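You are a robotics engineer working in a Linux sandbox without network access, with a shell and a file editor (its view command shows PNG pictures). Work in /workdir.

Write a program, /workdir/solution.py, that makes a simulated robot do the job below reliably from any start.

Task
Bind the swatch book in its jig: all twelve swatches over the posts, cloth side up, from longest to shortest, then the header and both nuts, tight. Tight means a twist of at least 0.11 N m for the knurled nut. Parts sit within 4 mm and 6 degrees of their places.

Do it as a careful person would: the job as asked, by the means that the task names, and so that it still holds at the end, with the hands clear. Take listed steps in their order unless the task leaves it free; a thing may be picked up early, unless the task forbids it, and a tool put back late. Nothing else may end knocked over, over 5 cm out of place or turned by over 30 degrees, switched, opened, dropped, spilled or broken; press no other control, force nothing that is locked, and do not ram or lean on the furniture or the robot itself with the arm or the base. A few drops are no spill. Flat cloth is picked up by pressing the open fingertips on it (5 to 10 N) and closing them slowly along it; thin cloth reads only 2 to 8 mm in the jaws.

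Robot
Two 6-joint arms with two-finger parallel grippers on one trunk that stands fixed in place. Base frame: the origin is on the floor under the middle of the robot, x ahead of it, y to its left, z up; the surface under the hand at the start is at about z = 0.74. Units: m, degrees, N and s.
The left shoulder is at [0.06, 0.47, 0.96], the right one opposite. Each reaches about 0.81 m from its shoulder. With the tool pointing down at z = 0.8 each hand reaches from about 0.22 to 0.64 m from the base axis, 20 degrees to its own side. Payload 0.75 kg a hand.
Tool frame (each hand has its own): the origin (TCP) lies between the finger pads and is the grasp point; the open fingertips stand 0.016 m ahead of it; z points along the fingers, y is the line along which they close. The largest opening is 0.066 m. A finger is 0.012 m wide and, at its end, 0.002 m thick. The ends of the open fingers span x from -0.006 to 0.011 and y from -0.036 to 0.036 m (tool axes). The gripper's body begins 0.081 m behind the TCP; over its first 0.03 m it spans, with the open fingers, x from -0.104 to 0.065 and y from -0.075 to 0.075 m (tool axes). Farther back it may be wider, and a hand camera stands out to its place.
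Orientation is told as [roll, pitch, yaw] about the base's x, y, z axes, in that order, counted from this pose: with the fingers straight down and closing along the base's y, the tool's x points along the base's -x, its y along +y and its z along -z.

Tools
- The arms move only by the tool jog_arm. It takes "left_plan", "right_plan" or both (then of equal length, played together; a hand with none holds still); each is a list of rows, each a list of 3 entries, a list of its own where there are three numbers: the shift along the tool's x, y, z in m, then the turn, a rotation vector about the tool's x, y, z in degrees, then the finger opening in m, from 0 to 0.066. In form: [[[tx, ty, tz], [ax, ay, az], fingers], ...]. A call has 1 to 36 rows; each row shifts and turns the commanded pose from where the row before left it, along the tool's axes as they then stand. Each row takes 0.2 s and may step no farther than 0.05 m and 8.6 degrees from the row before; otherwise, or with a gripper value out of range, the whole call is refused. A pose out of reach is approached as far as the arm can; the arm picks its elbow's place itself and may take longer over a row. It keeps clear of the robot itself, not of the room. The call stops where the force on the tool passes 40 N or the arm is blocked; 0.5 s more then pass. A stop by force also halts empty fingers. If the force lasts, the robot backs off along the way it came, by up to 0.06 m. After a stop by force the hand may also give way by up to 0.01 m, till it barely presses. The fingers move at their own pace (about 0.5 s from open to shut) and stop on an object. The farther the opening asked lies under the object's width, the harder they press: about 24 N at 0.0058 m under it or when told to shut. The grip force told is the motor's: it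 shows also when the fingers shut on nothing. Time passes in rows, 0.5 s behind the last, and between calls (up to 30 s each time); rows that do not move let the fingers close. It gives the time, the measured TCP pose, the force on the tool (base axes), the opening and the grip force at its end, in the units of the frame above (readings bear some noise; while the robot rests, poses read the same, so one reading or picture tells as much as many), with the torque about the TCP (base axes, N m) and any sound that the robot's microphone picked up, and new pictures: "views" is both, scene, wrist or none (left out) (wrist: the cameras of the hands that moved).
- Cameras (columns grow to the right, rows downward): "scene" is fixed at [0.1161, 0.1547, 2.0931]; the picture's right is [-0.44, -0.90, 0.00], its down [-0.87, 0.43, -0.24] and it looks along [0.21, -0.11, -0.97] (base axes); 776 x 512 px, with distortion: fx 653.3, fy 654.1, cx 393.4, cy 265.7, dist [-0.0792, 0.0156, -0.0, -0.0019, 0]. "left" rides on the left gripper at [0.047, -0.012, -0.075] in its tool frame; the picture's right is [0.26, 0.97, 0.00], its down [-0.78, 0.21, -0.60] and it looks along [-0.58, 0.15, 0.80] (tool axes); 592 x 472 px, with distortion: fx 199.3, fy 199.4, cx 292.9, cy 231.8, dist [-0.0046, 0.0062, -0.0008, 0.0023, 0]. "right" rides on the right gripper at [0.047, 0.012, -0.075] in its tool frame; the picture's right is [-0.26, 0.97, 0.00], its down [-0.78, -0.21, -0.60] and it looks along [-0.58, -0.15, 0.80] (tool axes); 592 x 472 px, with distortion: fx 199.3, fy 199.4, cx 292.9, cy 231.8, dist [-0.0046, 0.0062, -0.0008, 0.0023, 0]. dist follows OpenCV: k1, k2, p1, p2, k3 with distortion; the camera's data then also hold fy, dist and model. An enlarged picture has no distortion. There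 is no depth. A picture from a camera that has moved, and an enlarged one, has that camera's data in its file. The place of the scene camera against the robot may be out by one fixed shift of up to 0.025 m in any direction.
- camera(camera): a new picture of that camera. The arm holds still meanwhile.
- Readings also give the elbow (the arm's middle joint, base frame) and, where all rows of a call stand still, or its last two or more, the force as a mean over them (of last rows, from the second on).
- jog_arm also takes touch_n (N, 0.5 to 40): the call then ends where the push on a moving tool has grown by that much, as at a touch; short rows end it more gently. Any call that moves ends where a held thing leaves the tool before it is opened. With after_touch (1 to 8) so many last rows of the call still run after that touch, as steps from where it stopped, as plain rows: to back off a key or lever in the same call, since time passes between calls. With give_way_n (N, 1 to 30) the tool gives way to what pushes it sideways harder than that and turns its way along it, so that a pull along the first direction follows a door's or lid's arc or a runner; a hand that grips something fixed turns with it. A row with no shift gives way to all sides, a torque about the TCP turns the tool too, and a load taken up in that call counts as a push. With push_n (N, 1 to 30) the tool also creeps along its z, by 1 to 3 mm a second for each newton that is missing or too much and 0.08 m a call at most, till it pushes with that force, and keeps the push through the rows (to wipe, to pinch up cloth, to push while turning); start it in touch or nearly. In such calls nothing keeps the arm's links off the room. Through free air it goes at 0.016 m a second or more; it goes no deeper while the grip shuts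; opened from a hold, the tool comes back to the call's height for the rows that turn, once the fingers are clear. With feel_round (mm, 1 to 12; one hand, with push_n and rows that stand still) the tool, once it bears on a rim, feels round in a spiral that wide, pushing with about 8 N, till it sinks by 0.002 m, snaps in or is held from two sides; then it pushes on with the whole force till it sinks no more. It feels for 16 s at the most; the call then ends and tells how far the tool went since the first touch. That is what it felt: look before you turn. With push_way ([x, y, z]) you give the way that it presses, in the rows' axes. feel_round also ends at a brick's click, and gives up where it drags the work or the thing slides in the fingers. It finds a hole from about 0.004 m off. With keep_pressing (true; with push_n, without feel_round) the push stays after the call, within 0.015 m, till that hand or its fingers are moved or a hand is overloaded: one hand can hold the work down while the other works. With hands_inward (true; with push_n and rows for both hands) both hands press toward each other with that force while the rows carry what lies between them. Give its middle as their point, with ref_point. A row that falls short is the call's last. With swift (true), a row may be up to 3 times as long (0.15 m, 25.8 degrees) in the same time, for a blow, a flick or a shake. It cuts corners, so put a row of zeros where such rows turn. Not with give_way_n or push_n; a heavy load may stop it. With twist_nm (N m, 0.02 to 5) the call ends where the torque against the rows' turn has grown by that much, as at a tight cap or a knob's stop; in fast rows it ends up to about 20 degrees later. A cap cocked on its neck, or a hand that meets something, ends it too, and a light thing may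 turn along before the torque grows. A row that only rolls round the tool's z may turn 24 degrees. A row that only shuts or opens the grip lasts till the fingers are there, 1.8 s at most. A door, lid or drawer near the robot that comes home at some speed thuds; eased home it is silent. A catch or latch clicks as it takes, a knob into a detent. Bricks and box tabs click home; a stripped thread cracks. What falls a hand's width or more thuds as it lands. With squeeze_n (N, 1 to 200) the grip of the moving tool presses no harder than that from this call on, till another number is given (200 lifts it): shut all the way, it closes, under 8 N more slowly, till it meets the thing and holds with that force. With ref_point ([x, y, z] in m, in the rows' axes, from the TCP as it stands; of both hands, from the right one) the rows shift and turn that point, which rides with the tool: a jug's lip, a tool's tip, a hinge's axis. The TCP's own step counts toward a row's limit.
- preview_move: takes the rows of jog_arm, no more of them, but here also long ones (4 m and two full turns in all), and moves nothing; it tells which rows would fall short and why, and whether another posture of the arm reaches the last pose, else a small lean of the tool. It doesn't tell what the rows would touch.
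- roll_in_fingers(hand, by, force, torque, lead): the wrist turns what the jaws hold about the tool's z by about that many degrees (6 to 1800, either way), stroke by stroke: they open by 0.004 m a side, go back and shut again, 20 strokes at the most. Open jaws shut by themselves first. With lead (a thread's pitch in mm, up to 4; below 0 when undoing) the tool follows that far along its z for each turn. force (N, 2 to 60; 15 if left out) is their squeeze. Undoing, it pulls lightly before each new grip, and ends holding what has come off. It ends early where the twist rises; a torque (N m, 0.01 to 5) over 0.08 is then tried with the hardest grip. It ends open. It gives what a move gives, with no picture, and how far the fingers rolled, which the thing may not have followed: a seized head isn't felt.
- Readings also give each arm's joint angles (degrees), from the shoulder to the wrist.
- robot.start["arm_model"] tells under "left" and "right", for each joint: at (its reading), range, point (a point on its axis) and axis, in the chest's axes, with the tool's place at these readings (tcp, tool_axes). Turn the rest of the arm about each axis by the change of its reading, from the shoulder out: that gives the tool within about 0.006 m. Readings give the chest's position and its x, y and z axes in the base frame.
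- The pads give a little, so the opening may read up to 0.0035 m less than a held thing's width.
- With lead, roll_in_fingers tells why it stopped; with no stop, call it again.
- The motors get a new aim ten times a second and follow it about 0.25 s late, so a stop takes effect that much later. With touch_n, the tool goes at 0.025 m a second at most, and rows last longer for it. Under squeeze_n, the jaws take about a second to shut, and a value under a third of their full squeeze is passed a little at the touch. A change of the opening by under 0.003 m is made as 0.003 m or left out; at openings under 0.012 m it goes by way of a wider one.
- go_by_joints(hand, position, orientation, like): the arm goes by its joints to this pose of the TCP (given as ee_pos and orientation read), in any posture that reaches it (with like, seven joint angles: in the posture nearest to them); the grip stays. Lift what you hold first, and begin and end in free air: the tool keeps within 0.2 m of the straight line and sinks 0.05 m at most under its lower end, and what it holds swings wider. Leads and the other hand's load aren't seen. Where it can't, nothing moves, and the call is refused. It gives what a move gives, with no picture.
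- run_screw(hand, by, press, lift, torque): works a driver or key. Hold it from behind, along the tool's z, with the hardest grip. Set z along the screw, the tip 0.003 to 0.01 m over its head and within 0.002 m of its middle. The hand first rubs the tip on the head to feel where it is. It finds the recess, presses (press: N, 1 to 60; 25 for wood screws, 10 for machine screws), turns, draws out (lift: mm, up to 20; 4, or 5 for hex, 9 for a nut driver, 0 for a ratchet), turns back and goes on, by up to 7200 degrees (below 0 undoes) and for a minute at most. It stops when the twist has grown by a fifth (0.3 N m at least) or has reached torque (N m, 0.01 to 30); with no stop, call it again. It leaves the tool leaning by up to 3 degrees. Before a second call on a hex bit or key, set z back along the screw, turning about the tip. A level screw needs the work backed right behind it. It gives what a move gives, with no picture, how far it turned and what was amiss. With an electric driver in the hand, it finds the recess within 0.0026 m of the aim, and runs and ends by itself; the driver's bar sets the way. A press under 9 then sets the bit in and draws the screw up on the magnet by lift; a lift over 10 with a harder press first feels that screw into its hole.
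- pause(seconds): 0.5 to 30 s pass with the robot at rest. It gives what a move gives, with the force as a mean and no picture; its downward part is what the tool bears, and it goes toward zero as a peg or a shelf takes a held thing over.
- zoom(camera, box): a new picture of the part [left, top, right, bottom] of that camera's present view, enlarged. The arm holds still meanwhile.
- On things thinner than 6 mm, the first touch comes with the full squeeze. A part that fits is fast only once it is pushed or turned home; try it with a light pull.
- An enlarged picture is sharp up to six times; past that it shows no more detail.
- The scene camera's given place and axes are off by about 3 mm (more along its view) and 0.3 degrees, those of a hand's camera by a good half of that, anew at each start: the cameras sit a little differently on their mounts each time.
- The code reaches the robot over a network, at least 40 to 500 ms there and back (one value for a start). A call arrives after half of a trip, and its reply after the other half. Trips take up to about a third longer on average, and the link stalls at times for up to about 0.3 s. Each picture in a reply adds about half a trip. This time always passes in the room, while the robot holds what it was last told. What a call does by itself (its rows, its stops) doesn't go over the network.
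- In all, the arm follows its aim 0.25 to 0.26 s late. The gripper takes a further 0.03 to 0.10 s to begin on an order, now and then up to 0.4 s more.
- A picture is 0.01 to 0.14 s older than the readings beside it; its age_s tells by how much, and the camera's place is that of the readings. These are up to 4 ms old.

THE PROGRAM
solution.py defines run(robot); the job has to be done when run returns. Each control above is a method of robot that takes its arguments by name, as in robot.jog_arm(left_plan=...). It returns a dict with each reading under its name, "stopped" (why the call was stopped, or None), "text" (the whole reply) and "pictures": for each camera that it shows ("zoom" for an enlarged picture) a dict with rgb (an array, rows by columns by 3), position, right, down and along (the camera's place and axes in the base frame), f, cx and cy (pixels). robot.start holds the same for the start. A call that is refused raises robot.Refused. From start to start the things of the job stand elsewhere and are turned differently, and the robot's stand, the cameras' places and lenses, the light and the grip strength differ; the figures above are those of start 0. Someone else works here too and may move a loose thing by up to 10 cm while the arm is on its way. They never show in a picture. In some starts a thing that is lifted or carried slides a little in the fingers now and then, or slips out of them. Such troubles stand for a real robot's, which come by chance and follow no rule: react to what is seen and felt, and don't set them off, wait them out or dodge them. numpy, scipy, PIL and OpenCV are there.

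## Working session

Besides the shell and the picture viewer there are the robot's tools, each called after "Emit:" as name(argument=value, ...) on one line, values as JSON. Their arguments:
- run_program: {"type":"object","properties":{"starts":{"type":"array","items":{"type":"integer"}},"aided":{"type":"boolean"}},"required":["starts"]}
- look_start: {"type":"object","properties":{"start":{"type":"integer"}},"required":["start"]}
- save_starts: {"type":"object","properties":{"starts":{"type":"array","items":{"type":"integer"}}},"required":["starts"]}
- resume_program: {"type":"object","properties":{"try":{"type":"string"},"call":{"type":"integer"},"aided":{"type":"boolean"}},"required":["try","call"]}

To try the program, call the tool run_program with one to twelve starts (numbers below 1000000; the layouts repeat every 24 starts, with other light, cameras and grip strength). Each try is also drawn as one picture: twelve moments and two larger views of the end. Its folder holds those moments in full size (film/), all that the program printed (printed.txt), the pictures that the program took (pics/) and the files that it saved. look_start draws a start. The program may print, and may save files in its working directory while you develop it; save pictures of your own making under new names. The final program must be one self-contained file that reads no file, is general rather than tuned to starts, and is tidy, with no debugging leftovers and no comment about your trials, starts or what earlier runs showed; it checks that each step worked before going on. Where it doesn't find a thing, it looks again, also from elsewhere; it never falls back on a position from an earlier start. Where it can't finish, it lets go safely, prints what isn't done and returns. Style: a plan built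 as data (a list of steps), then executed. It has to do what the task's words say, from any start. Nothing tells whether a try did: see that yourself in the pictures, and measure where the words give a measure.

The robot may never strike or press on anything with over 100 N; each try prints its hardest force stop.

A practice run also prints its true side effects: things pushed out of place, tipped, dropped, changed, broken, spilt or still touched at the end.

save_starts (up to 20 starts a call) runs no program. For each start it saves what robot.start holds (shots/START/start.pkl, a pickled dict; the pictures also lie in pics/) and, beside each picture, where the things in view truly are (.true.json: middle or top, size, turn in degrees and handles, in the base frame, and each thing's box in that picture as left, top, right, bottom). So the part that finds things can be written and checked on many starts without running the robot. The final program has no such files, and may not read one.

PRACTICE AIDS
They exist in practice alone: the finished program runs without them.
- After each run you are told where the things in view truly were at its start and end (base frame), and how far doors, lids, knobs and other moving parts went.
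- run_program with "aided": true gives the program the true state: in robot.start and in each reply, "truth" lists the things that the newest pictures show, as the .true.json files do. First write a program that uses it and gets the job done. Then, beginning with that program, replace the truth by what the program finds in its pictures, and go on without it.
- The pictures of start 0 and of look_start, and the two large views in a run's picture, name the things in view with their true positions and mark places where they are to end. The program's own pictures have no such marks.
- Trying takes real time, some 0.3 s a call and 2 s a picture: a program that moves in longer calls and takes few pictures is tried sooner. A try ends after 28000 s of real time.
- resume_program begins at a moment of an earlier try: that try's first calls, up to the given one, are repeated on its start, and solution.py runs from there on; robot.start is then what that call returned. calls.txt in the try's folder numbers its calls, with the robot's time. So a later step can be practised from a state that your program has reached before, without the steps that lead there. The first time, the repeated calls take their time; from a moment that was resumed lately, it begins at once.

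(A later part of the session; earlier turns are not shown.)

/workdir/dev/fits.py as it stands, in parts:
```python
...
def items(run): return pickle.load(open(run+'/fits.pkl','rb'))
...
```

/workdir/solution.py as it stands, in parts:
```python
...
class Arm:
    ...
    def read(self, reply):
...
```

```bash
cd /workdir && sed -n 1,620p solution.py
```

```text
"""Binds the swatch book: twelve swatches over the posts, longest first, then header and nuts.

Lengths are in metres and angles in radians, except where the robot's interface asks for degrees.
A pose is a 4 x 4 matrix. A flat part's frame lies on its top face midway between its holes, with
x toward the holed end; a nut's frame lies on its top; a hand's frame lies between its fingertips.
"""
from contextlib import suppress
from dataclasses import dataclass, replace

import cv2
import numpy as np
from scipy import ndimage
from scipy.optimize import least_squares, linear_sum_assignment, linprog
from scipy.spatial import ConvexHull
from scipy.spatial.transform import Rotation

DEG = np.pi / 180
UP = np.array([0.0, 0.0, 1.0])
TABLE = 0.74
RIBS = 0.754

WIDTH = 0.058                 # of swatches and header
HEAD = 0.012                  # from the holes to the end of the part
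HOLE_Y = 0.020
SWATCH_LENGTHS = [0.172 - 0.010 * i for i in range(12)]
SWATCH_THICK, SWATCH_HOLE = 0.005, 0.00365
HEADER_LENGTH, HEADER_THICK, HEADER_HOLE, BEVEL = 0.042, 0.010, 0.004, 0.0005
NUT_RADIUS, NUT_CROWN, NUT_FOOT, NUT_HEIGHT = 0.0083, 0.007, 0.0077, 0.016
FOOT = np.array([0, 0, -NUT_HEIGHT])
BACK_TOP, BACK_LENGTH, BACK_WIDTH = 0.755, 0.188, 0.072
POSTS_AHEAD = 0.076           # of the middle of the book's back
POST_TOP, POST_RADIUS, POST_CROWN, THREAD_LENGTH = 0.833, 0.003, 0.002, 0.010
TIP_ABOVE_HEADER, PITCH = 0.0096, 0.001
OPEN = 0.066


class Trouble(Exception):
    """A step did not work out."""


class Stopped(Trouble):
    """A move ended early."""


# ---------------------------------------------------------------- poses

inv = np.linalg.inv


def unit(v):
    v = np.asarray(v, float)
    return v / np.maximum(np.linalg.norm(v, axis=-1, keepdims=True), 1e-12)


def turn(rotvec):
    return cv2.Rodrigues(np.array(rotvec, float))[0]


def turn_of(R):
    return Rotation.from_matrix(R[:3, :3]).as_rotvec()


def frame(R=None, p=(0, 0, 0)):
    T = np.eye(4)
    T[:3, 3] = p
    if R is not None:
        T[:3, :3] = R
    return T


def shift(x=0.0, y=0.0, z=0.0):
    return frame(None, (x, y, z))


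def level(x, y, z, yaw=0.0):
    return frame(turn((0, 0, yaw)), (x, y, z))


def apply(T, points):
    return np.asarray(points, float) @ T[:3, :3].T + T[:3, 3]


def nudge(T, d):
    return T @ frame(turn(d[3:6]), d[:3])


def gap(A, B):
    """Shift and turn from pose A to pose B, in A's axes."""
    D = inv(A) @ B
    return np.r_[D[:3, 3], turn_of(D)]


def heading(T):
    return np.arctan2(-T[..., 0, 1], T[..., 1, 1])


def tilt(T):
    return np.arccos(np.clip(T[2, 2], -1, 1))


def levelled(T):
    return level(*T[:3, 3], heading(T))


def raised(T, z):
    return shift(z=max(z - T[2, 3], 0)) @ T


def wrap(angle):
    return (angle + np.pi) % (2 * np.pi) - np.pi


DOWN = np.diag([-1.0, 1.0, -1.0])


def pointing(lean, yaw=0.0):
    """Hand turn: fingers down, then pointed forward by lean, then turned about the vertical."""
    return frame(turn((0, 0, yaw)) @ turn((0, -lean, 0)) @ DOWN)


# ---------------------------------------------------------------- pictures and model fitting

class View:
    """A picture with its camera."""

    def __init__(self, picture):
        self.img = picture["rgb"].astype(np.float32)
        self.height, self.width = self.img.shape[:2]
        self.focal = np.array([picture["f"], picture.get("fy", picture["f"])])
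        self.centre = np.array([picture["cx"], picture["cy"]])
        self.dist = np.array(picture.get("dist", np.zeros(5)), float)
        axes = np.array([picture["right"], picture["down"], picture["along"]]).T
        self.T = frame(Rotation.from_matrix(axes).as_matrix(), picture["position"])
        self.covered = np.zeros((self.height, self.width), np.uint8)

    def pixels(self, local):
        depth = np.maximum(local[..., 2], 1e-3)
        x, y = local[..., 0] / depth, local[..., 1] / depth
        k1, k2, p1, p2, k3 = self.dist
        r = np.minimum(x * x + y * y, 5)
        g = 1 + k1 * r + k2 * r * r + k3 * r ** 3
        bent = [x * g + 2 * p1 * x * y + p2 * (r + 2 * x * x), y * g + p1 * (r + 2 * y * y) + 2 * p2 * x * y]
        return np.stack(bent, -1) * self.focal + self.centre

    def project(self, points, T=np.eye(4)):
        return self.pixels(apply(inv(self.T) @ T, points))

    def scale(self, point):
        """Pixels to the metre at a point."""
        return self.focal[0] / max(apply(inv(self.T), point)[2], 1e-3)

    def shows(self, uv, margin=2):
        u, v = uv[..., 0], uv[..., 1]
        inside = (u > margin) & (u < self.width - 1 - margin) & (v > margin) & (v < self.height - 1 - margin)
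        rows, cols = np.clip(v, 0, self.height - 1).astype(int), np.clip(u, 0, self.width - 1).astype(int)
        return inside & (self.covered[rows, cols] == 0)

    def sample(self, uv):
        grid = np.asarray(uv, np.float32).reshape(len(uv), -1, 2)
        values = cv2.remap(self.img, grid[..., 0], grid[..., 1], cv2.INTER_LINEAR, borderMode=cv2.BORDER_REPLICATE)
        return values.reshape(np.shape(uv)[:-1] + (3,))

    def cover(self, points, T=np.eye(4), margin=0.0):
        """Marks the outline of a convex body, as far as it lies before the camera, as hiding what is behind it."""
        local, near = apply(inv(self.T) @ T, points), 0.01
        front, back = local[local[:, 2] > near, None], local[local[:, 2] <= near]
        cuts = front + (back - front) * (near - front[..., 2:]) / (back[:, 2:] - front[..., 2:])
        if len(front):
            hull = cv2.convexHull(np.clip(self.pixels(np.vstack([front[:, 0], *cuts])), -30000, 30000).round().astype(np.int32))
            cv2.fillConvexPoly(self.covered, hull, 1)
            if margin >= 1:
                cv2.polylines(self.covered, [hull], True, 1, int(2 * margin))

    def patch(self, T, xs, ys):
        """The picture on a grid in a pose's xy plane, where it is seen, and the grid's points."""
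        grid = np.stack(list(np.meshgrid(xs, ys, indexing="ij")) + [np.zeros((len(xs), len(ys)))], -1)
        local = apply(inv(self.T) @ T, grid)
        uv = self.pixels(local)
        return self.sample(uv), self.shows(uv) & (local[..., 2] > 0.02), apply(T, grid)

    def colour(self, T, xs, ys):
        values, seen, _ = self.patch(T, xs, ys)
        return np.median(values[seen], axis=0) if seen.sum() >= 3 else None


def whiteness(rgb):
    return rgb.min(-1)


def brightness(rgb):
    return rgb.mean(-1)


def darkness(rgb):
    return -rgb.mean(-1)


def any_colour(rgb):
    return rgb


def likeness(colour, shade=1.0):
    """A channel that is highest for this colour, also where it is dimmed down to that share."""
    def channel(rgb):
        light = np.clip(rgb @ colour / (colour @ colour + 1), shade, 1)[..., None] if shade < 1 else 1
        return -np.linalg.norm(rgb - light * colour, axis=-1) / np.sqrt(3)
    return any_colour if colour is None else channel


def line(a, b, outward, count):
    """Edge samples, one to a row: place, tangent, outward direction."""
    a, b = np.array(a, float), np.array(b, float)
    along = (np.arange(count)[:, None] + 0.5) / count
    return np.c_[a + along * (b - a), np.tile(unit(b - a), (count, 1)), np.tile(outward, (count, 1))]


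def arc(centre, radius, count, outward=1, start=0.0, span=2 * np.pi):
    angle = start + (np.arange(count) + 0.5) * span / count
    ray = np.c_[np.cos(angle), np.sin(angle), np.zeros(count)]
    return np.c_[np.array(centre) + radius * ray, np.cross(UP, ray), outward * ray]


def project_edges(view, edges, local):
    """Place, tangent and outward normal of each edge sample in the picture."""
    uv = view.pixels(apply(local, edges[:, :3]))
    along = unit(view.pixels(apply(local, edges[:, :3] + 1e-4 * edges[:, 3:6])) - uv)
    normal = np.c_[-along[:, 1], along[:, 0]]
    outward = view.pixels(apply(local, edges[:, :3] + 1e-4 * edges[:, 6:9])) - uv
    return uv, along, normal * np.where((outward * normal).sum(1) < 0, -1, 1)[:, None]


def find_edges(view, edges, local, reach, channel):
    """Looks across each edge sample for a fall of the channel (for any step, if it has colours)."""
    uv, along, normal = project_edges(view, edges, local)
    steps = np.arange(-reach - 2, reach + 2.01, 0.5)
    across = uv[:, None] + steps[None, :, None] * normal[:, None]
    profile = channel(sum(view.sample(across + k * along[:, None]) for k in (-1.5, 0, 1.5)) / 3)
    fall = profile[:, :-2] - profile[:, 2:]
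    fall = (fall[:, :-2] + 2 * fall[:, 1:-1] + fall[:, 2:]) / 4
    if fall.ndim == 3:
        fall = np.linalg.norm(fall, axis=2) / np.sqrt(3)
    steps = steps[2:-2]
    peak = np.argmax((fall * np.exp(-0.5 * (steps / reach) ** 2))[:, 1:-1], axis=1) + 1
    a, b, c = (fall[np.arange(len(peak)), peak + k] for k in (-1, 0, 1))
    offset = steps[peak] + 0.5 * np.clip(0.5 * (a - c) / np.minimum(a - 2 * b + c, -1e-6), -1, 1)
    found = uv + offset[:, None] * normal
    seen = view.shows(uv) & view.shows(found)
    return found, normal, seen, np.clip((b - 1.5) / 5, 0, 1)


def peaks(score, least, apart, most=400):
    score = np.float32(score)
    found = np.argwhere((score == cv2.dilate(score, np.ones((2 * apart + 1,) * 2))) & (score > least))
    return found[np.argsort(-score[tuple(found.T)])][:most]


def align(view, groups, start, reach):
    """The pose, moved across the line of sight to the two places where its edges best meet those of the picture."""
    local = inv(view.T) @ start
    shrink = min(1 / (0.0005 * view.scale(start[:3, 3])), 1.0)
    small = cv2.resize(view.img, None, fx=shrink, fy=shrink, interpolation=cv2.INTER_AREA)
    half = int(reach * view.scale(start[:3, 3]) * shrink) + 1
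    offsets = np.mgrid[-half:half + 1, -half:half + 1][::-1]
    score = -0.15 * (offsets ** 2).sum(0) / half ** 2
    for edges, channel, _ in groups(start):
        values = np.float32(channel(small)).reshape(small.shape[:2] + (-1,))
        slopes = np.stack([ndimage.gaussian_filter(values, (1, 1, 0), order=order) for order in ((0, 1, 0), (1, 0, 0))], -1)
        slopes = np.pad(slopes, [(half, half)] * 2 + [(0, 0)] * 2)
        uv, normals = project_edges(view, edges, local)[::2]
        for (u, v), normal in zip(((uv + 0.5) * shrink).astype(int)[view.shows(uv)], normals[view.shows(uv)]):
            fall = -slopes[v:v + 2 * half + 1, u:u + 2 * half + 1] @ normal
            fall = fall[..., 0] if fall.shape[2] == 1 else np.linalg.norm(fall, axis=2) / np.sqrt(3)
            score += cv2.dilate(np.tanh(fall / 3), np.ones((3, 3))) / len(edges)
    best = (peaks(cv2.GaussianBlur(score, (0, 0), 1), -1, 3, 2)[:, ::-1] - half) / shrink
    return [view.T @ shift(*(offset / view.focal * local[2, 3])) @ local for offset in best]


@dataclass
class Fit:
    T: np.ndarray
    seen: np.ndarray          # for each group of edges, the share that the picture shows
    support: np.ndarray       # the share of those that lie on an edge of the picture
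    worth: np.ndarray         # and how much that tells: rough edges count less


def merit(fit):
    """The share of a model's edges in view that were found."""
    return fit.support @ (fit.seen * fit.worth) / max(fit.seen @ fit.worth, 0.8)


def fit_pose(view, groups, start, doubt, search, prior=None):
    """Moves a model till its edges lie on those of the picture.

    groups(pose) lists (edges, channel, roughness); doubt is that of the prior pose along and about
    its axes; search is how far from the start the edges are looked for. As blur moves an edge
    toward its dark side, each group may also swell or shrink a little.
    """
    to_camera = inv(view.T)
    local = to_camera @ start
    anchor = local if prior is None else to_camera @ prior
    scale = view.scale(start[:3, 3])
    member = np.vstack([np.tile(row, (len(e), 1)) for row, (e, _, _) in zip(np.eye(len(groups(start))), groups(start))])
    swell = np.zeros(member.shape[1])
    firmness = 1 / np.r_[doubt, swell + 0.4] ** 2
    for reach in np.geomspace(max(search * scale, 3.0), max(2.0, 0.0005 * scale), 5):
        sets = groups(view.T @ local)
        points = np.vstack([e[:, :3] for e, _, _ in sets])
        parts = [find_edges(view, e, local, reach, channel) for e, channel, _ in sets]
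        found, normal, seen, clear = (np.concatenate(column) for column in zip(*parts))
        noise = member @ [np.hypot(0.4, rough * scale) for _, _, rough in sets]

        def misses(pose):
            return ((view.pixels(apply(pose, points)) - found) * normal).sum(1) + member @ swell
        slope = np.c_[np.array([(misses(nudge(local, 1e-5 * d)) - misses(local)) / 1e-5 for d in np.eye(6)]).T, member]
        for _ in range(4):
            miss = misses(local)
            trust = seen * clear / (1 + (miss / np.hypot(reach / 4, noise)) ** 2) ** 2 / noise ** 2
            weight = slope.T @ (trust[:, None] * slope) + np.diag(firmness)
            step = -np.linalg.solve(weight, slope.T @ (trust * miss) + firmness * np.r_[gap(anchor, local), swell])
            local, swell = nudge(local, step[:6]), swell + step[6:]
    good = seen & (clear > 0.3) & (abs(misses(local)) < 2 * noise + 0.3)
    worth = np.sqrt([0.0002 / max(rough, 0.0002) for _, _, rough in sets])
    return Fit(view.T @ local, seen @ member / member.sum(0), good @ member / np.maximum(seen @ member, 1), worth)


# ---------------------------------------------------------------- an arm

JOINTS = [0, 1, 3, 4, 5, 6]
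FINGERTIPS = shift(0.0025, 0, 0.016)          # in the frame of the robot's TCP
TIP_HALF = 0.0049
STRAIGHT, STRETCH = 0.606, 0.594              # from shoulder to wrist: the most there is, and the most in use
LEAST_BEND = 11 * DEG                         # of the wrist, which cannot be moved through straight
CALIBRATION_DOUBT = np.r_[np.array([0.7, 1, 1, 3, 3, 3]) * DEG,      # joint offsets
                          [0.02, 0.02, 0.01], [0.4 * DEG] * 3,       # base
                          [0.001, 0.001, 0.002], [0.2 * DEG] * 3,    # hand
                          [1.5 * DEG] * 5]                           # sag for each metre of lever
MOUNT_DOUBT = [0.002] * 3 + [0.25 * DEG] * 3
# A joint sticks till its command is this far ahead, going the negative or the positive way.
LEAD = np.array([[-0.12, -0.3, -0.9, -0.25, -0.35, -0.2], [0.12, -0.3, 0.0, 0.2, 0.25, 0.1]]) * DEG
LEAD_DOUBT = np.array([0.08, 0.35, 0.25, 0.12, 0.15, 0.1]) * DEG
LIFT_LEAD = 3.6 * DEG                         # more for the shoulder going up, for each metre of lever
JITTER = np.array([0.0008] * 3 + [0.12 * DEG] * 3)                   # with which a command is carried out


def finger_edges(opening):
    edges = []
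    for side in (-1, 1):
        near, far = np.array([TIP_HALF, side * opening / 2, 0]), np.array([-TIP_HALF, side * opening / 2, 0])
        inner, outer = np.array([-0.38, side * 0.11, -1]), np.array([0.19, side * 0.47, -1])
        back = near + (0, side * 0.00247, 0)
        edges += [line(near + 0.15 * (far - near), near + 0.85 * (far - near), (0, -side, 0), 10),
                  line(far + 0.002 * inner, far + 0.02 * inner, (0, -side, 0), 12),
                  line(back + 0.002 * outer, back + 0.02 * outer, (1, 0, 0), 12)]
    return np.vstack(edges)


def finger_corners(opening, side):
    y = opening / 2
    corners = [(TIP_HALF, y, 0), (-TIP_HALF, y, 0), (TIP_HALF, y + 0.0025, 0),
               (-0.028, y + 0.0066, -0.06), (0.0163, y + 0.031, -0.06), (0.027, y + 0.0066, -0.06)]
    return np.array(corners) * (1, side, 1)


def ahead_of_trunk(T):
    """How much nearer to the robot's trunk a hand at the height of the table could come."""
    forward, reversed_by = T[..., 0, 2], np.maximum(T[..., 0, 0], 0)
    return T[..., 0, 3] - 0.241 - 0.018 * T[..., 0, 1] ** 2 - forward * (0.095 + 0.2 * (forward > 0) * reversed_by)


class Arm:
    """One arm: where its fingertips truly are, and how to get them somewhere in spite of friction."""

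    def __init__(self, robot, name):
        self.robot, self.name = robot, name
        self.side = 1 if name == "left" else -1
        model, chest = robot.start["arm_model"][name], np.array(robot.start["chest position"])
        self.zero = np.array(model["at"])[JOINTS] * DEG
        self.limits = np.array(model["range"])[JOINTS] * DEG
        self.points = np.array(model["point"])[JOINTS] + chest
        self.axes = unit(np.array(model["axis"])[JOINTS])
        self.home = frame(Rotation.from_matrix(np.array(model["tool_axes"]).T).as_matrix(), model["tcp"] + chest)
        self.wrist = apply(inv(self.home @ FINGERTIPS), self.points[4])
        self.errors = np.zeros(len(CALIBRATION_DOUBT))
        self.lens = View(robot.start["pictures"][name])
        self.told_mount = inv(self.home @ FINGERTIPS) @ self.lens.T
        self.mount = self.told_mount
        self.opening = OPEN
        self.held = self.load = None          # the part in the fingers, and its pose in the hand's frame
        self.taken_at = self.taken_from = None          # the hand's pose and the part's, as it took that part
        self.read(robot.start)
        self.command, self.in_step = self.tcp, False          # after a stop, the command is only roughly known
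        self.way = np.zeros(6)
        self.lead, self.lead_doubt = LEAD.ravel().copy(), np.diag(np.tile(LEAD_DOUBT, 2) ** 2)

    # ---- kinematics

    def chain(self, q):
        """The TCP as the motors would tell it, and its Jacobian."""
        R, p, axes, points = np.eye(3), np.zeros(3), [], []
        for axis, point, angle in zip(self.axes, self.points, q - self.zero):
            axes.append(R @ axis)
            points.append(R @ point + p)
            R = R @ turn(axis * angle)
            p = points[-1] - R @ point
        T = frame(R, p) @ self.home
        return T, np.c_[np.cross(axes, T[:3, 3] - points), axes].T

    def hand(self, q, errors=None):
        """The true pose of the fingertips at these joint readings."""
        e = self.errors if errors is None else errors
        lever = self.chain(q)[1][2]
        sag = [0, e[18] * lever[1] + e[19] * lever[2], e[20] * lever[2], e[21] * lever[3], e[22] * lever[4], 0]
        base = nudge(shift(*self.points[1]), e[6:12]) @ shift(*-self.points[1])
        return nudge(base @ self.chain(q + e[:6] + sag)[0] @ FINGERTIPS, e[12:18])

    def joints_for_tcp(self, T, q):
        for _ in range(30):
            here, J = self.chain(q)
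            miss = np.r_[T[:3, 3] - here[:3, 3], turn_of(T @ inv(here))]
            if abs(miss).max() < 2e-6:
                return q
            step = np.linalg.solve(J.T @ J + 1e-7 * np.eye(6), J.T @ miss)
            q = q + step * min(1.0, 0.3 / abs(step).max())
        raise Trouble("a pose is out of reach")

    def joints_for(self, T, q):
        for _ in range(3):
            q = self.joints_for_tcp(T @ inv(self.hand(q)) @ self.chain(q)[0], q)
        return q

    def outstretch(self, T):
        """The line from the shoulder to the wrist for a pose of the hand."""
        return T[..., :3, :3] @ self.wrist + T[..., :3, 3] - self.points[1] - self.errors[6:9]

    def slopes(self, T):
        """How steeply the upper arm rises, and how far the wrist is bent, for a pose of the hand."""
        span = self.outstretch(T)
        length = np.linalg.norm(span, axis=-1)
        rise, fold = np.arcsin(span[..., 2] / length), np.arccos(np.minimum(length / STRAIGHT, 1))
        forearm = unit(span * (1, 1, 0)) * np.cos(rise - fold)[..., None] + UP * np.sin(rise - fold)[..., None]
        bend = np.arccos(np.clip((forearm * T[..., :3, 2]).sum(-1), -1, 1))
        return rise + fold, np.where(T[..., 2, 2] < forearm[..., 2] + 0.3 * bend, bend, 0)

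    @property
    def lowest_slope(self):
        return self.slopes(self.hand(np.array([35 * DEG, self.limits[1, 1], 40 * DEG, 0, 25 * DEG, 0])))[0]

    def azimuth(self, T):
        """The direction from the shoulder to a place."""
        return np.arctan2(T[..., 1, 3] - self.points[1, 1], T[..., 0, 3] - self.points[1, 0])

    def allowed(self, q):
        margin = np.array([3, 0, 22, 3, 3, 4]) * DEG
        return bool(np.all((q > self.limits[:, 0] + margin) & (q < self.limits[:, 1] - margin)) and q[4] > 4 * DEG)

    def posture(self, T):
        """Joint readings that put the hand there, elbow up; None if there are none."""
        span = self.outstretch(T)
        if np.linalg.norm(span) > STRETCH or np.hypot(*span[:2]) < 0.15:
            return None
        azimuth = np.arctan2(span[1], span[0])
        q = np.array([-self.side * azimuth, 20 * DEG, 90 * DEG, 0, 60 * DEG, -self.side * wrap(azimuth - heading(T))])
        try:
            q = self.joints_for(T, q)
        except Trouble:
            return None
        q[5] = wrap(q[5])
        told = self.chain(q)[0] @ FINGERTIPS
        return q if self.allowed(q) and (told[2, 3] > TABLE + 0.1 or ahead_of_trunk(told) > 0.004) else None

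    def pulled_in(self, T, spare=0.002, bend=LEAST_BEND):
        """The pose, drawn toward the shoulder as far as the reach demands, and turned down to keep the wrist bent."""
        for _ in range(8):
            span = self.outstretch(T)
            excess = np.hypot(*span[:2]) - np.sqrt((STRETCH - spare) ** 2 - span[2] ** 2)
            T = shift(*(-max(excess, 0) * unit(span[:2]))) @ T
            lack = bend - self.slopes(T)[1]
            if lack < 0.2 * DEG:
                break
            T = frame(turn(0.7 * lack * unit(np.cross(UP, span))) @ T[:3, :3], T[:3, 3])
        return T

    # ---- readings

    def read(self, reply):
        self.reply = reply
        R = Rotation.from_euler("xyz", reply[self.name + "_orientation"], degrees=True).as_matrix() @ DOWN
        self.tcp = frame(R, reply[self.name + "_ee_pos"])
        self.width = reply[self.name + "_gripper_width"]
        q = np.array(reply[self.name + "_joint angles"])[JOINTS] * DEG
        here, J = self.chain(q)
        weigh = np.diag([1e4] * 3 + [1e3] * 3) ** 2
        miss = np.r_[self.tcp[:3, 3] - here[:3, 3], turn_of(self.tcp @ inv(here))]
        self.q = q + np.linalg.solve(J.T @ weigh @ J + 1e6 * np.eye(6), J.T @ weigh @ miss)

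    @property
    def pose(self):
        return self.hand(self.q) @ inv(self.chain(self.q)[0]) @ self.tcp

    def look(self, points=None, T=np.eye(4)):
        """A picture from the hand's camera; enlarged around the points, if any are given."""
        if points is None:
            view = View(self.robot.camera(camera=self.name)["pictures"][self.name])
        else:
            self.lens.T = self.pose @ self.mount
            view = enlarged(self.robot, self.name, self.lens, apply(T, points))
        told = view.T @ inv(self.told_mount) @ inv(FINGERTIPS)
        view.hand = self.hand(self.q) @ inv(self.chain(self.q)[0]) @ told
        view.T = view.hand @ self.mount
        for side in (-1, 1):
            view.cover(finger_corners(self.width, side), view.hand, margin=2 + view.focal[0] / 200)
        return view

    # ---- motion

    def swing_to(self, q):
        """A free move by the joints, which also makes the commanded pose known."""
        goal = self.chain(q + self.lead_at(q, np.zeros(6))[0])[0]
        angles = Rotation.from_matrix(goal[:3, :3] @ DOWN).as_euler("xyz", degrees=True)
        self.read(self.robot.go_by_joints(hand=self.name, position=goal[:3, 3].tolist(), orientation=angles.tolist(),
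                                          like=np.insert(q / DEG, 2, 0).tolist()))
        self.command, self.in_step, self.way = goal, True, np.zeros(6)

    def leg(self, A, B, q, step):
        """Joint readings, a row apart, that take the hand from A to B with the wrist on a straight line."""
        start, end = apply(A, self.wrist), apply(B, self.wrist)
        yaw = wrap(heading(B) - heading(A))
        bend = min(self.slopes(A)[1], self.slopes(B)[1], 22 * DEG) - 2 * DEG
        for spin in (yaw, yaw - np.sign(yaw) * 2 * np.pi):
            rest = turn_of(inv(A) @ level(0, 0, 0, -spin) @ B)
            count = int(np.ceil(max(np.linalg.norm(B[:3, 3] - A[:3, 3]) / step, np.linalg.norm(end - start) / step,
                                    np.hypot(spin, np.linalg.norm(rest)) / min(8 * DEG, step * 6), 1)))
            path = [q]
            for t in np.arange(1, count + 1) / count:
                R = turn((0, 0, t * spin)) @ A[:3, :3] @ turn(t * rest)
                T = frame(R, start + t * (end - start) - R @ self.wrist)
                path.append(self.joints_for(T if self.slopes(T)[1] > bend else self.pulled_in(T, bend=bend), path[-1]))
            if self.allowed(path[-1]) and max(abs(p[5]) for p in path) < self.limits[5, 1]:
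                return path[1:]
        raise Trouble("the joints do not allow a move")

    def move(self, *poses, step=0.03, free=True, **options):
        """Takes the hand through the poses; free says that nothing should hold it back."""
        path, last = [], self.pose
        for T in poses:
            path += self.leg(last, T, path[-1] if path else self.q, step)
            last = T
        self.follow(path, free, **options)

    def lead_at(self, q, way):
        """How far the command has to be ahead of the joints, and how that rests on what was learnt."""
        share = np.c_[np.diag(1 - way), np.diag(1 + way)] / 2
        lead = share @ self.lead
        lead[1] += share[1, 1] * LIFT_LEAD * self.chain(q)[1][2, 1]
        return lead, share

    def follow(self, path, free=True, **options):
        """Plays joint readings as rows, each led by the lag that friction and sag will cause."""
        stuck_at, before, way, aims = self.q, self.q, np.zeros(6), []
        for q in path:
            moving = abs(q - stuck_at) > 0.04 * DEG
            way, stuck_at = np.where(moving, np.sign(q - stuck_at), way), np.where(moving, q, stuck_at)
            aims.append(np.minimum(q + self.lead_at(q, way)[0], self.limits[:, 1] - 0.2 * DEG))
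        self.play([self.chain(q)[0] for q in aims], **options)
        self.way = np.where(way == 0, self.way, way)
        if free and self.in_step:
            self.learn(aims[-1] - self.q, way, self.q - before, len(path) > 1)

    def learn(self, lag, way, travel, surely_moved):
        """Updates the leads from the joints that slid, or that should have and did not."""
        drift = np.tile(LEAD_DOUBT, 2) * (0.12 + 0.6 * abs(travel[1:5]).max())
        self.lead_doubt += np.diag(drift ** 2)
        expected, share = self.lead_at(self.q, way)
        surprise = lag - expected
        telling = (way != 0) & (surely_moved | (way * travel > 0.05 * DEG) | (way * surprise > 0))
        spread = inv(self.chain(self.q)[1]) * JITTER
        noise = (spread @ spread.T + np.diag(LEAD_DOUBT / 4) ** 2)[np.ix_(telling, telling)]
        share = share[telling]
        gain = self.lead_doubt @ share.T @ inv(share @ self.lead_doubt @ share.T + noise)
        self.lead += gain @ surprise[telling]
        self.lead_doubt -= gain @ share @ self.lead_doubt

    def play(self, commands, **options):
        rows, aims = [], [self.command]
        for T in commands:
            d = gap(aims[-1], T)
            count = int(max(np.linalg.norm(d[:3]) / 0.048, np.linalg.norm(d[3:]) / (8.4 * DEG))) + 1
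            for k in range(count):
                d = gap(aims[-1], T) / (count - k)
                rows.append([d[:3].tolist(), (d[3:] / DEG).tolist(), self.opening])
                aims.append(nudge(aims[-1], d))
        for first in range(0, len(rows), 36):
            self.read(self.robot.jog_arm(**{self.name + "_plan": rows[first:first + 36]}, **options))
            self.command = aims[min(first + 36, len(rows))]
            if self.reply["stopped"] or "out of reach" in self.reply["text"]:
                self.command, self.in_step = self.chain(self.q + self.lead_at(self.q, np.zeros(6))[0])[0], False
                raise Stopped(self.reply["stopped"] or "a pose is out of reach")

    def grip(self, opening):
        self.opening = opening
        self.play([self.command])

    def creep(self, T, point=(0, 0, 0), free=True, stir=0.0):
        """A short move that brings a point riding with the hand to where it is at this pose, and stirs it there.

        The hand rather leans a little than turn back a stiff joint, which would land less exactly.
        """
        weigh = 1 / np.array([0.0002, 0.0002, 0.0005, 1.0 * DEG, 1.0 * DEG, 0.2 * DEG])
        ease = np.array([5, 1, 1, 5, 5, 5]) * DEG
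        for _ in range(3):
            q = self.q
            for _ in range(2):
                here, (tcp, J) = self.hand(q) @ inv(self.hand(self.q)) @ self.pose, self.chain(q + self.errors[:6])
                J[:3] += np.cross(J[3:].T, apply(inv(here @ inv(FINGERTIPS)), apply(here, point)) @ tcp[:3, :3].T).T
                miss = np.r_[apply(T, point) - apply(here, point), turn_of(T @ inv(here))]
                q = q + np.linalg.lstsq(np.r_[weigh[:, None] * J, np.diag(1 / ease)], np.r_[weigh * miss, (self.q - q) / ease], rcond=None)[0]
            slight = ((q - self.q) * self.way < 0) & (abs(q - self.q) < np.array([0, 0.2, 0.5, 0, 0, 0]) * DEG)
            ease = np.where(slight, 1e-6, ease)
        count = int(np.linalg.norm(apply(T, point) - apply(self.pose, point)) / 0.005) + 1
        path = [self.q + (q - self.q) * (k + 1) / count for k in range(count)]
```

```bash
cd /workdir && cat > /tmp/unused.py <<'EOF'
import ast,sys,re
src=open('solution.py').read()
t=ast.parse(src)
for f in ast.walk(t):
    if isinstance(f,(ast.FunctionDef,)):
        st={};ld=set()
        for n in ast.walk(f):
            if isinstance(n,ast.Name):
                if isinstance(n.ctx,ast.Store): st.setdefault(n.id,n.lineno)
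                else: ld.add(n.id)
        for a in f.args.args:
            if a.arg!='self': st.setdefault(a.arg,f.lineno)
        for k,l in st.items():
            if k not in ld and k!='_': print('unused',f.name,k,l)
names=[n.name for n in ast.walk(t) if isinstance(n,(ast.FunctionDef,ast.ClassDef))]
for n in t.body:
    if isinstance(n,ast.Assign):
        for x in ast.walk(n):
            if isinstance(x,ast.Name) and isinstance(x.ctx,ast.Store): names.append(x.id)
for n in set(names):
    if len(re.findall(r'\b'+n+r'\b',src))<2: print('never used',n)
attrs=set(re.findall(r'self\.(\w+)',src))
for a in attrs:
    if len(re.findall(r'\.'+a+r'\b',src))<2 and 'def '+a not in src: print('attr once',a)
print(max(len(l) for l in src.splitlines()))
EOF
python3 /tmp/unused.py; cp solution.py /tmp/final_v1.py; rm -rf /tmp/src_bak12; cp -r src /tmp/src_bak12
```

```text
unused nut_edges part 754
unused nut_edges T 754
147
```

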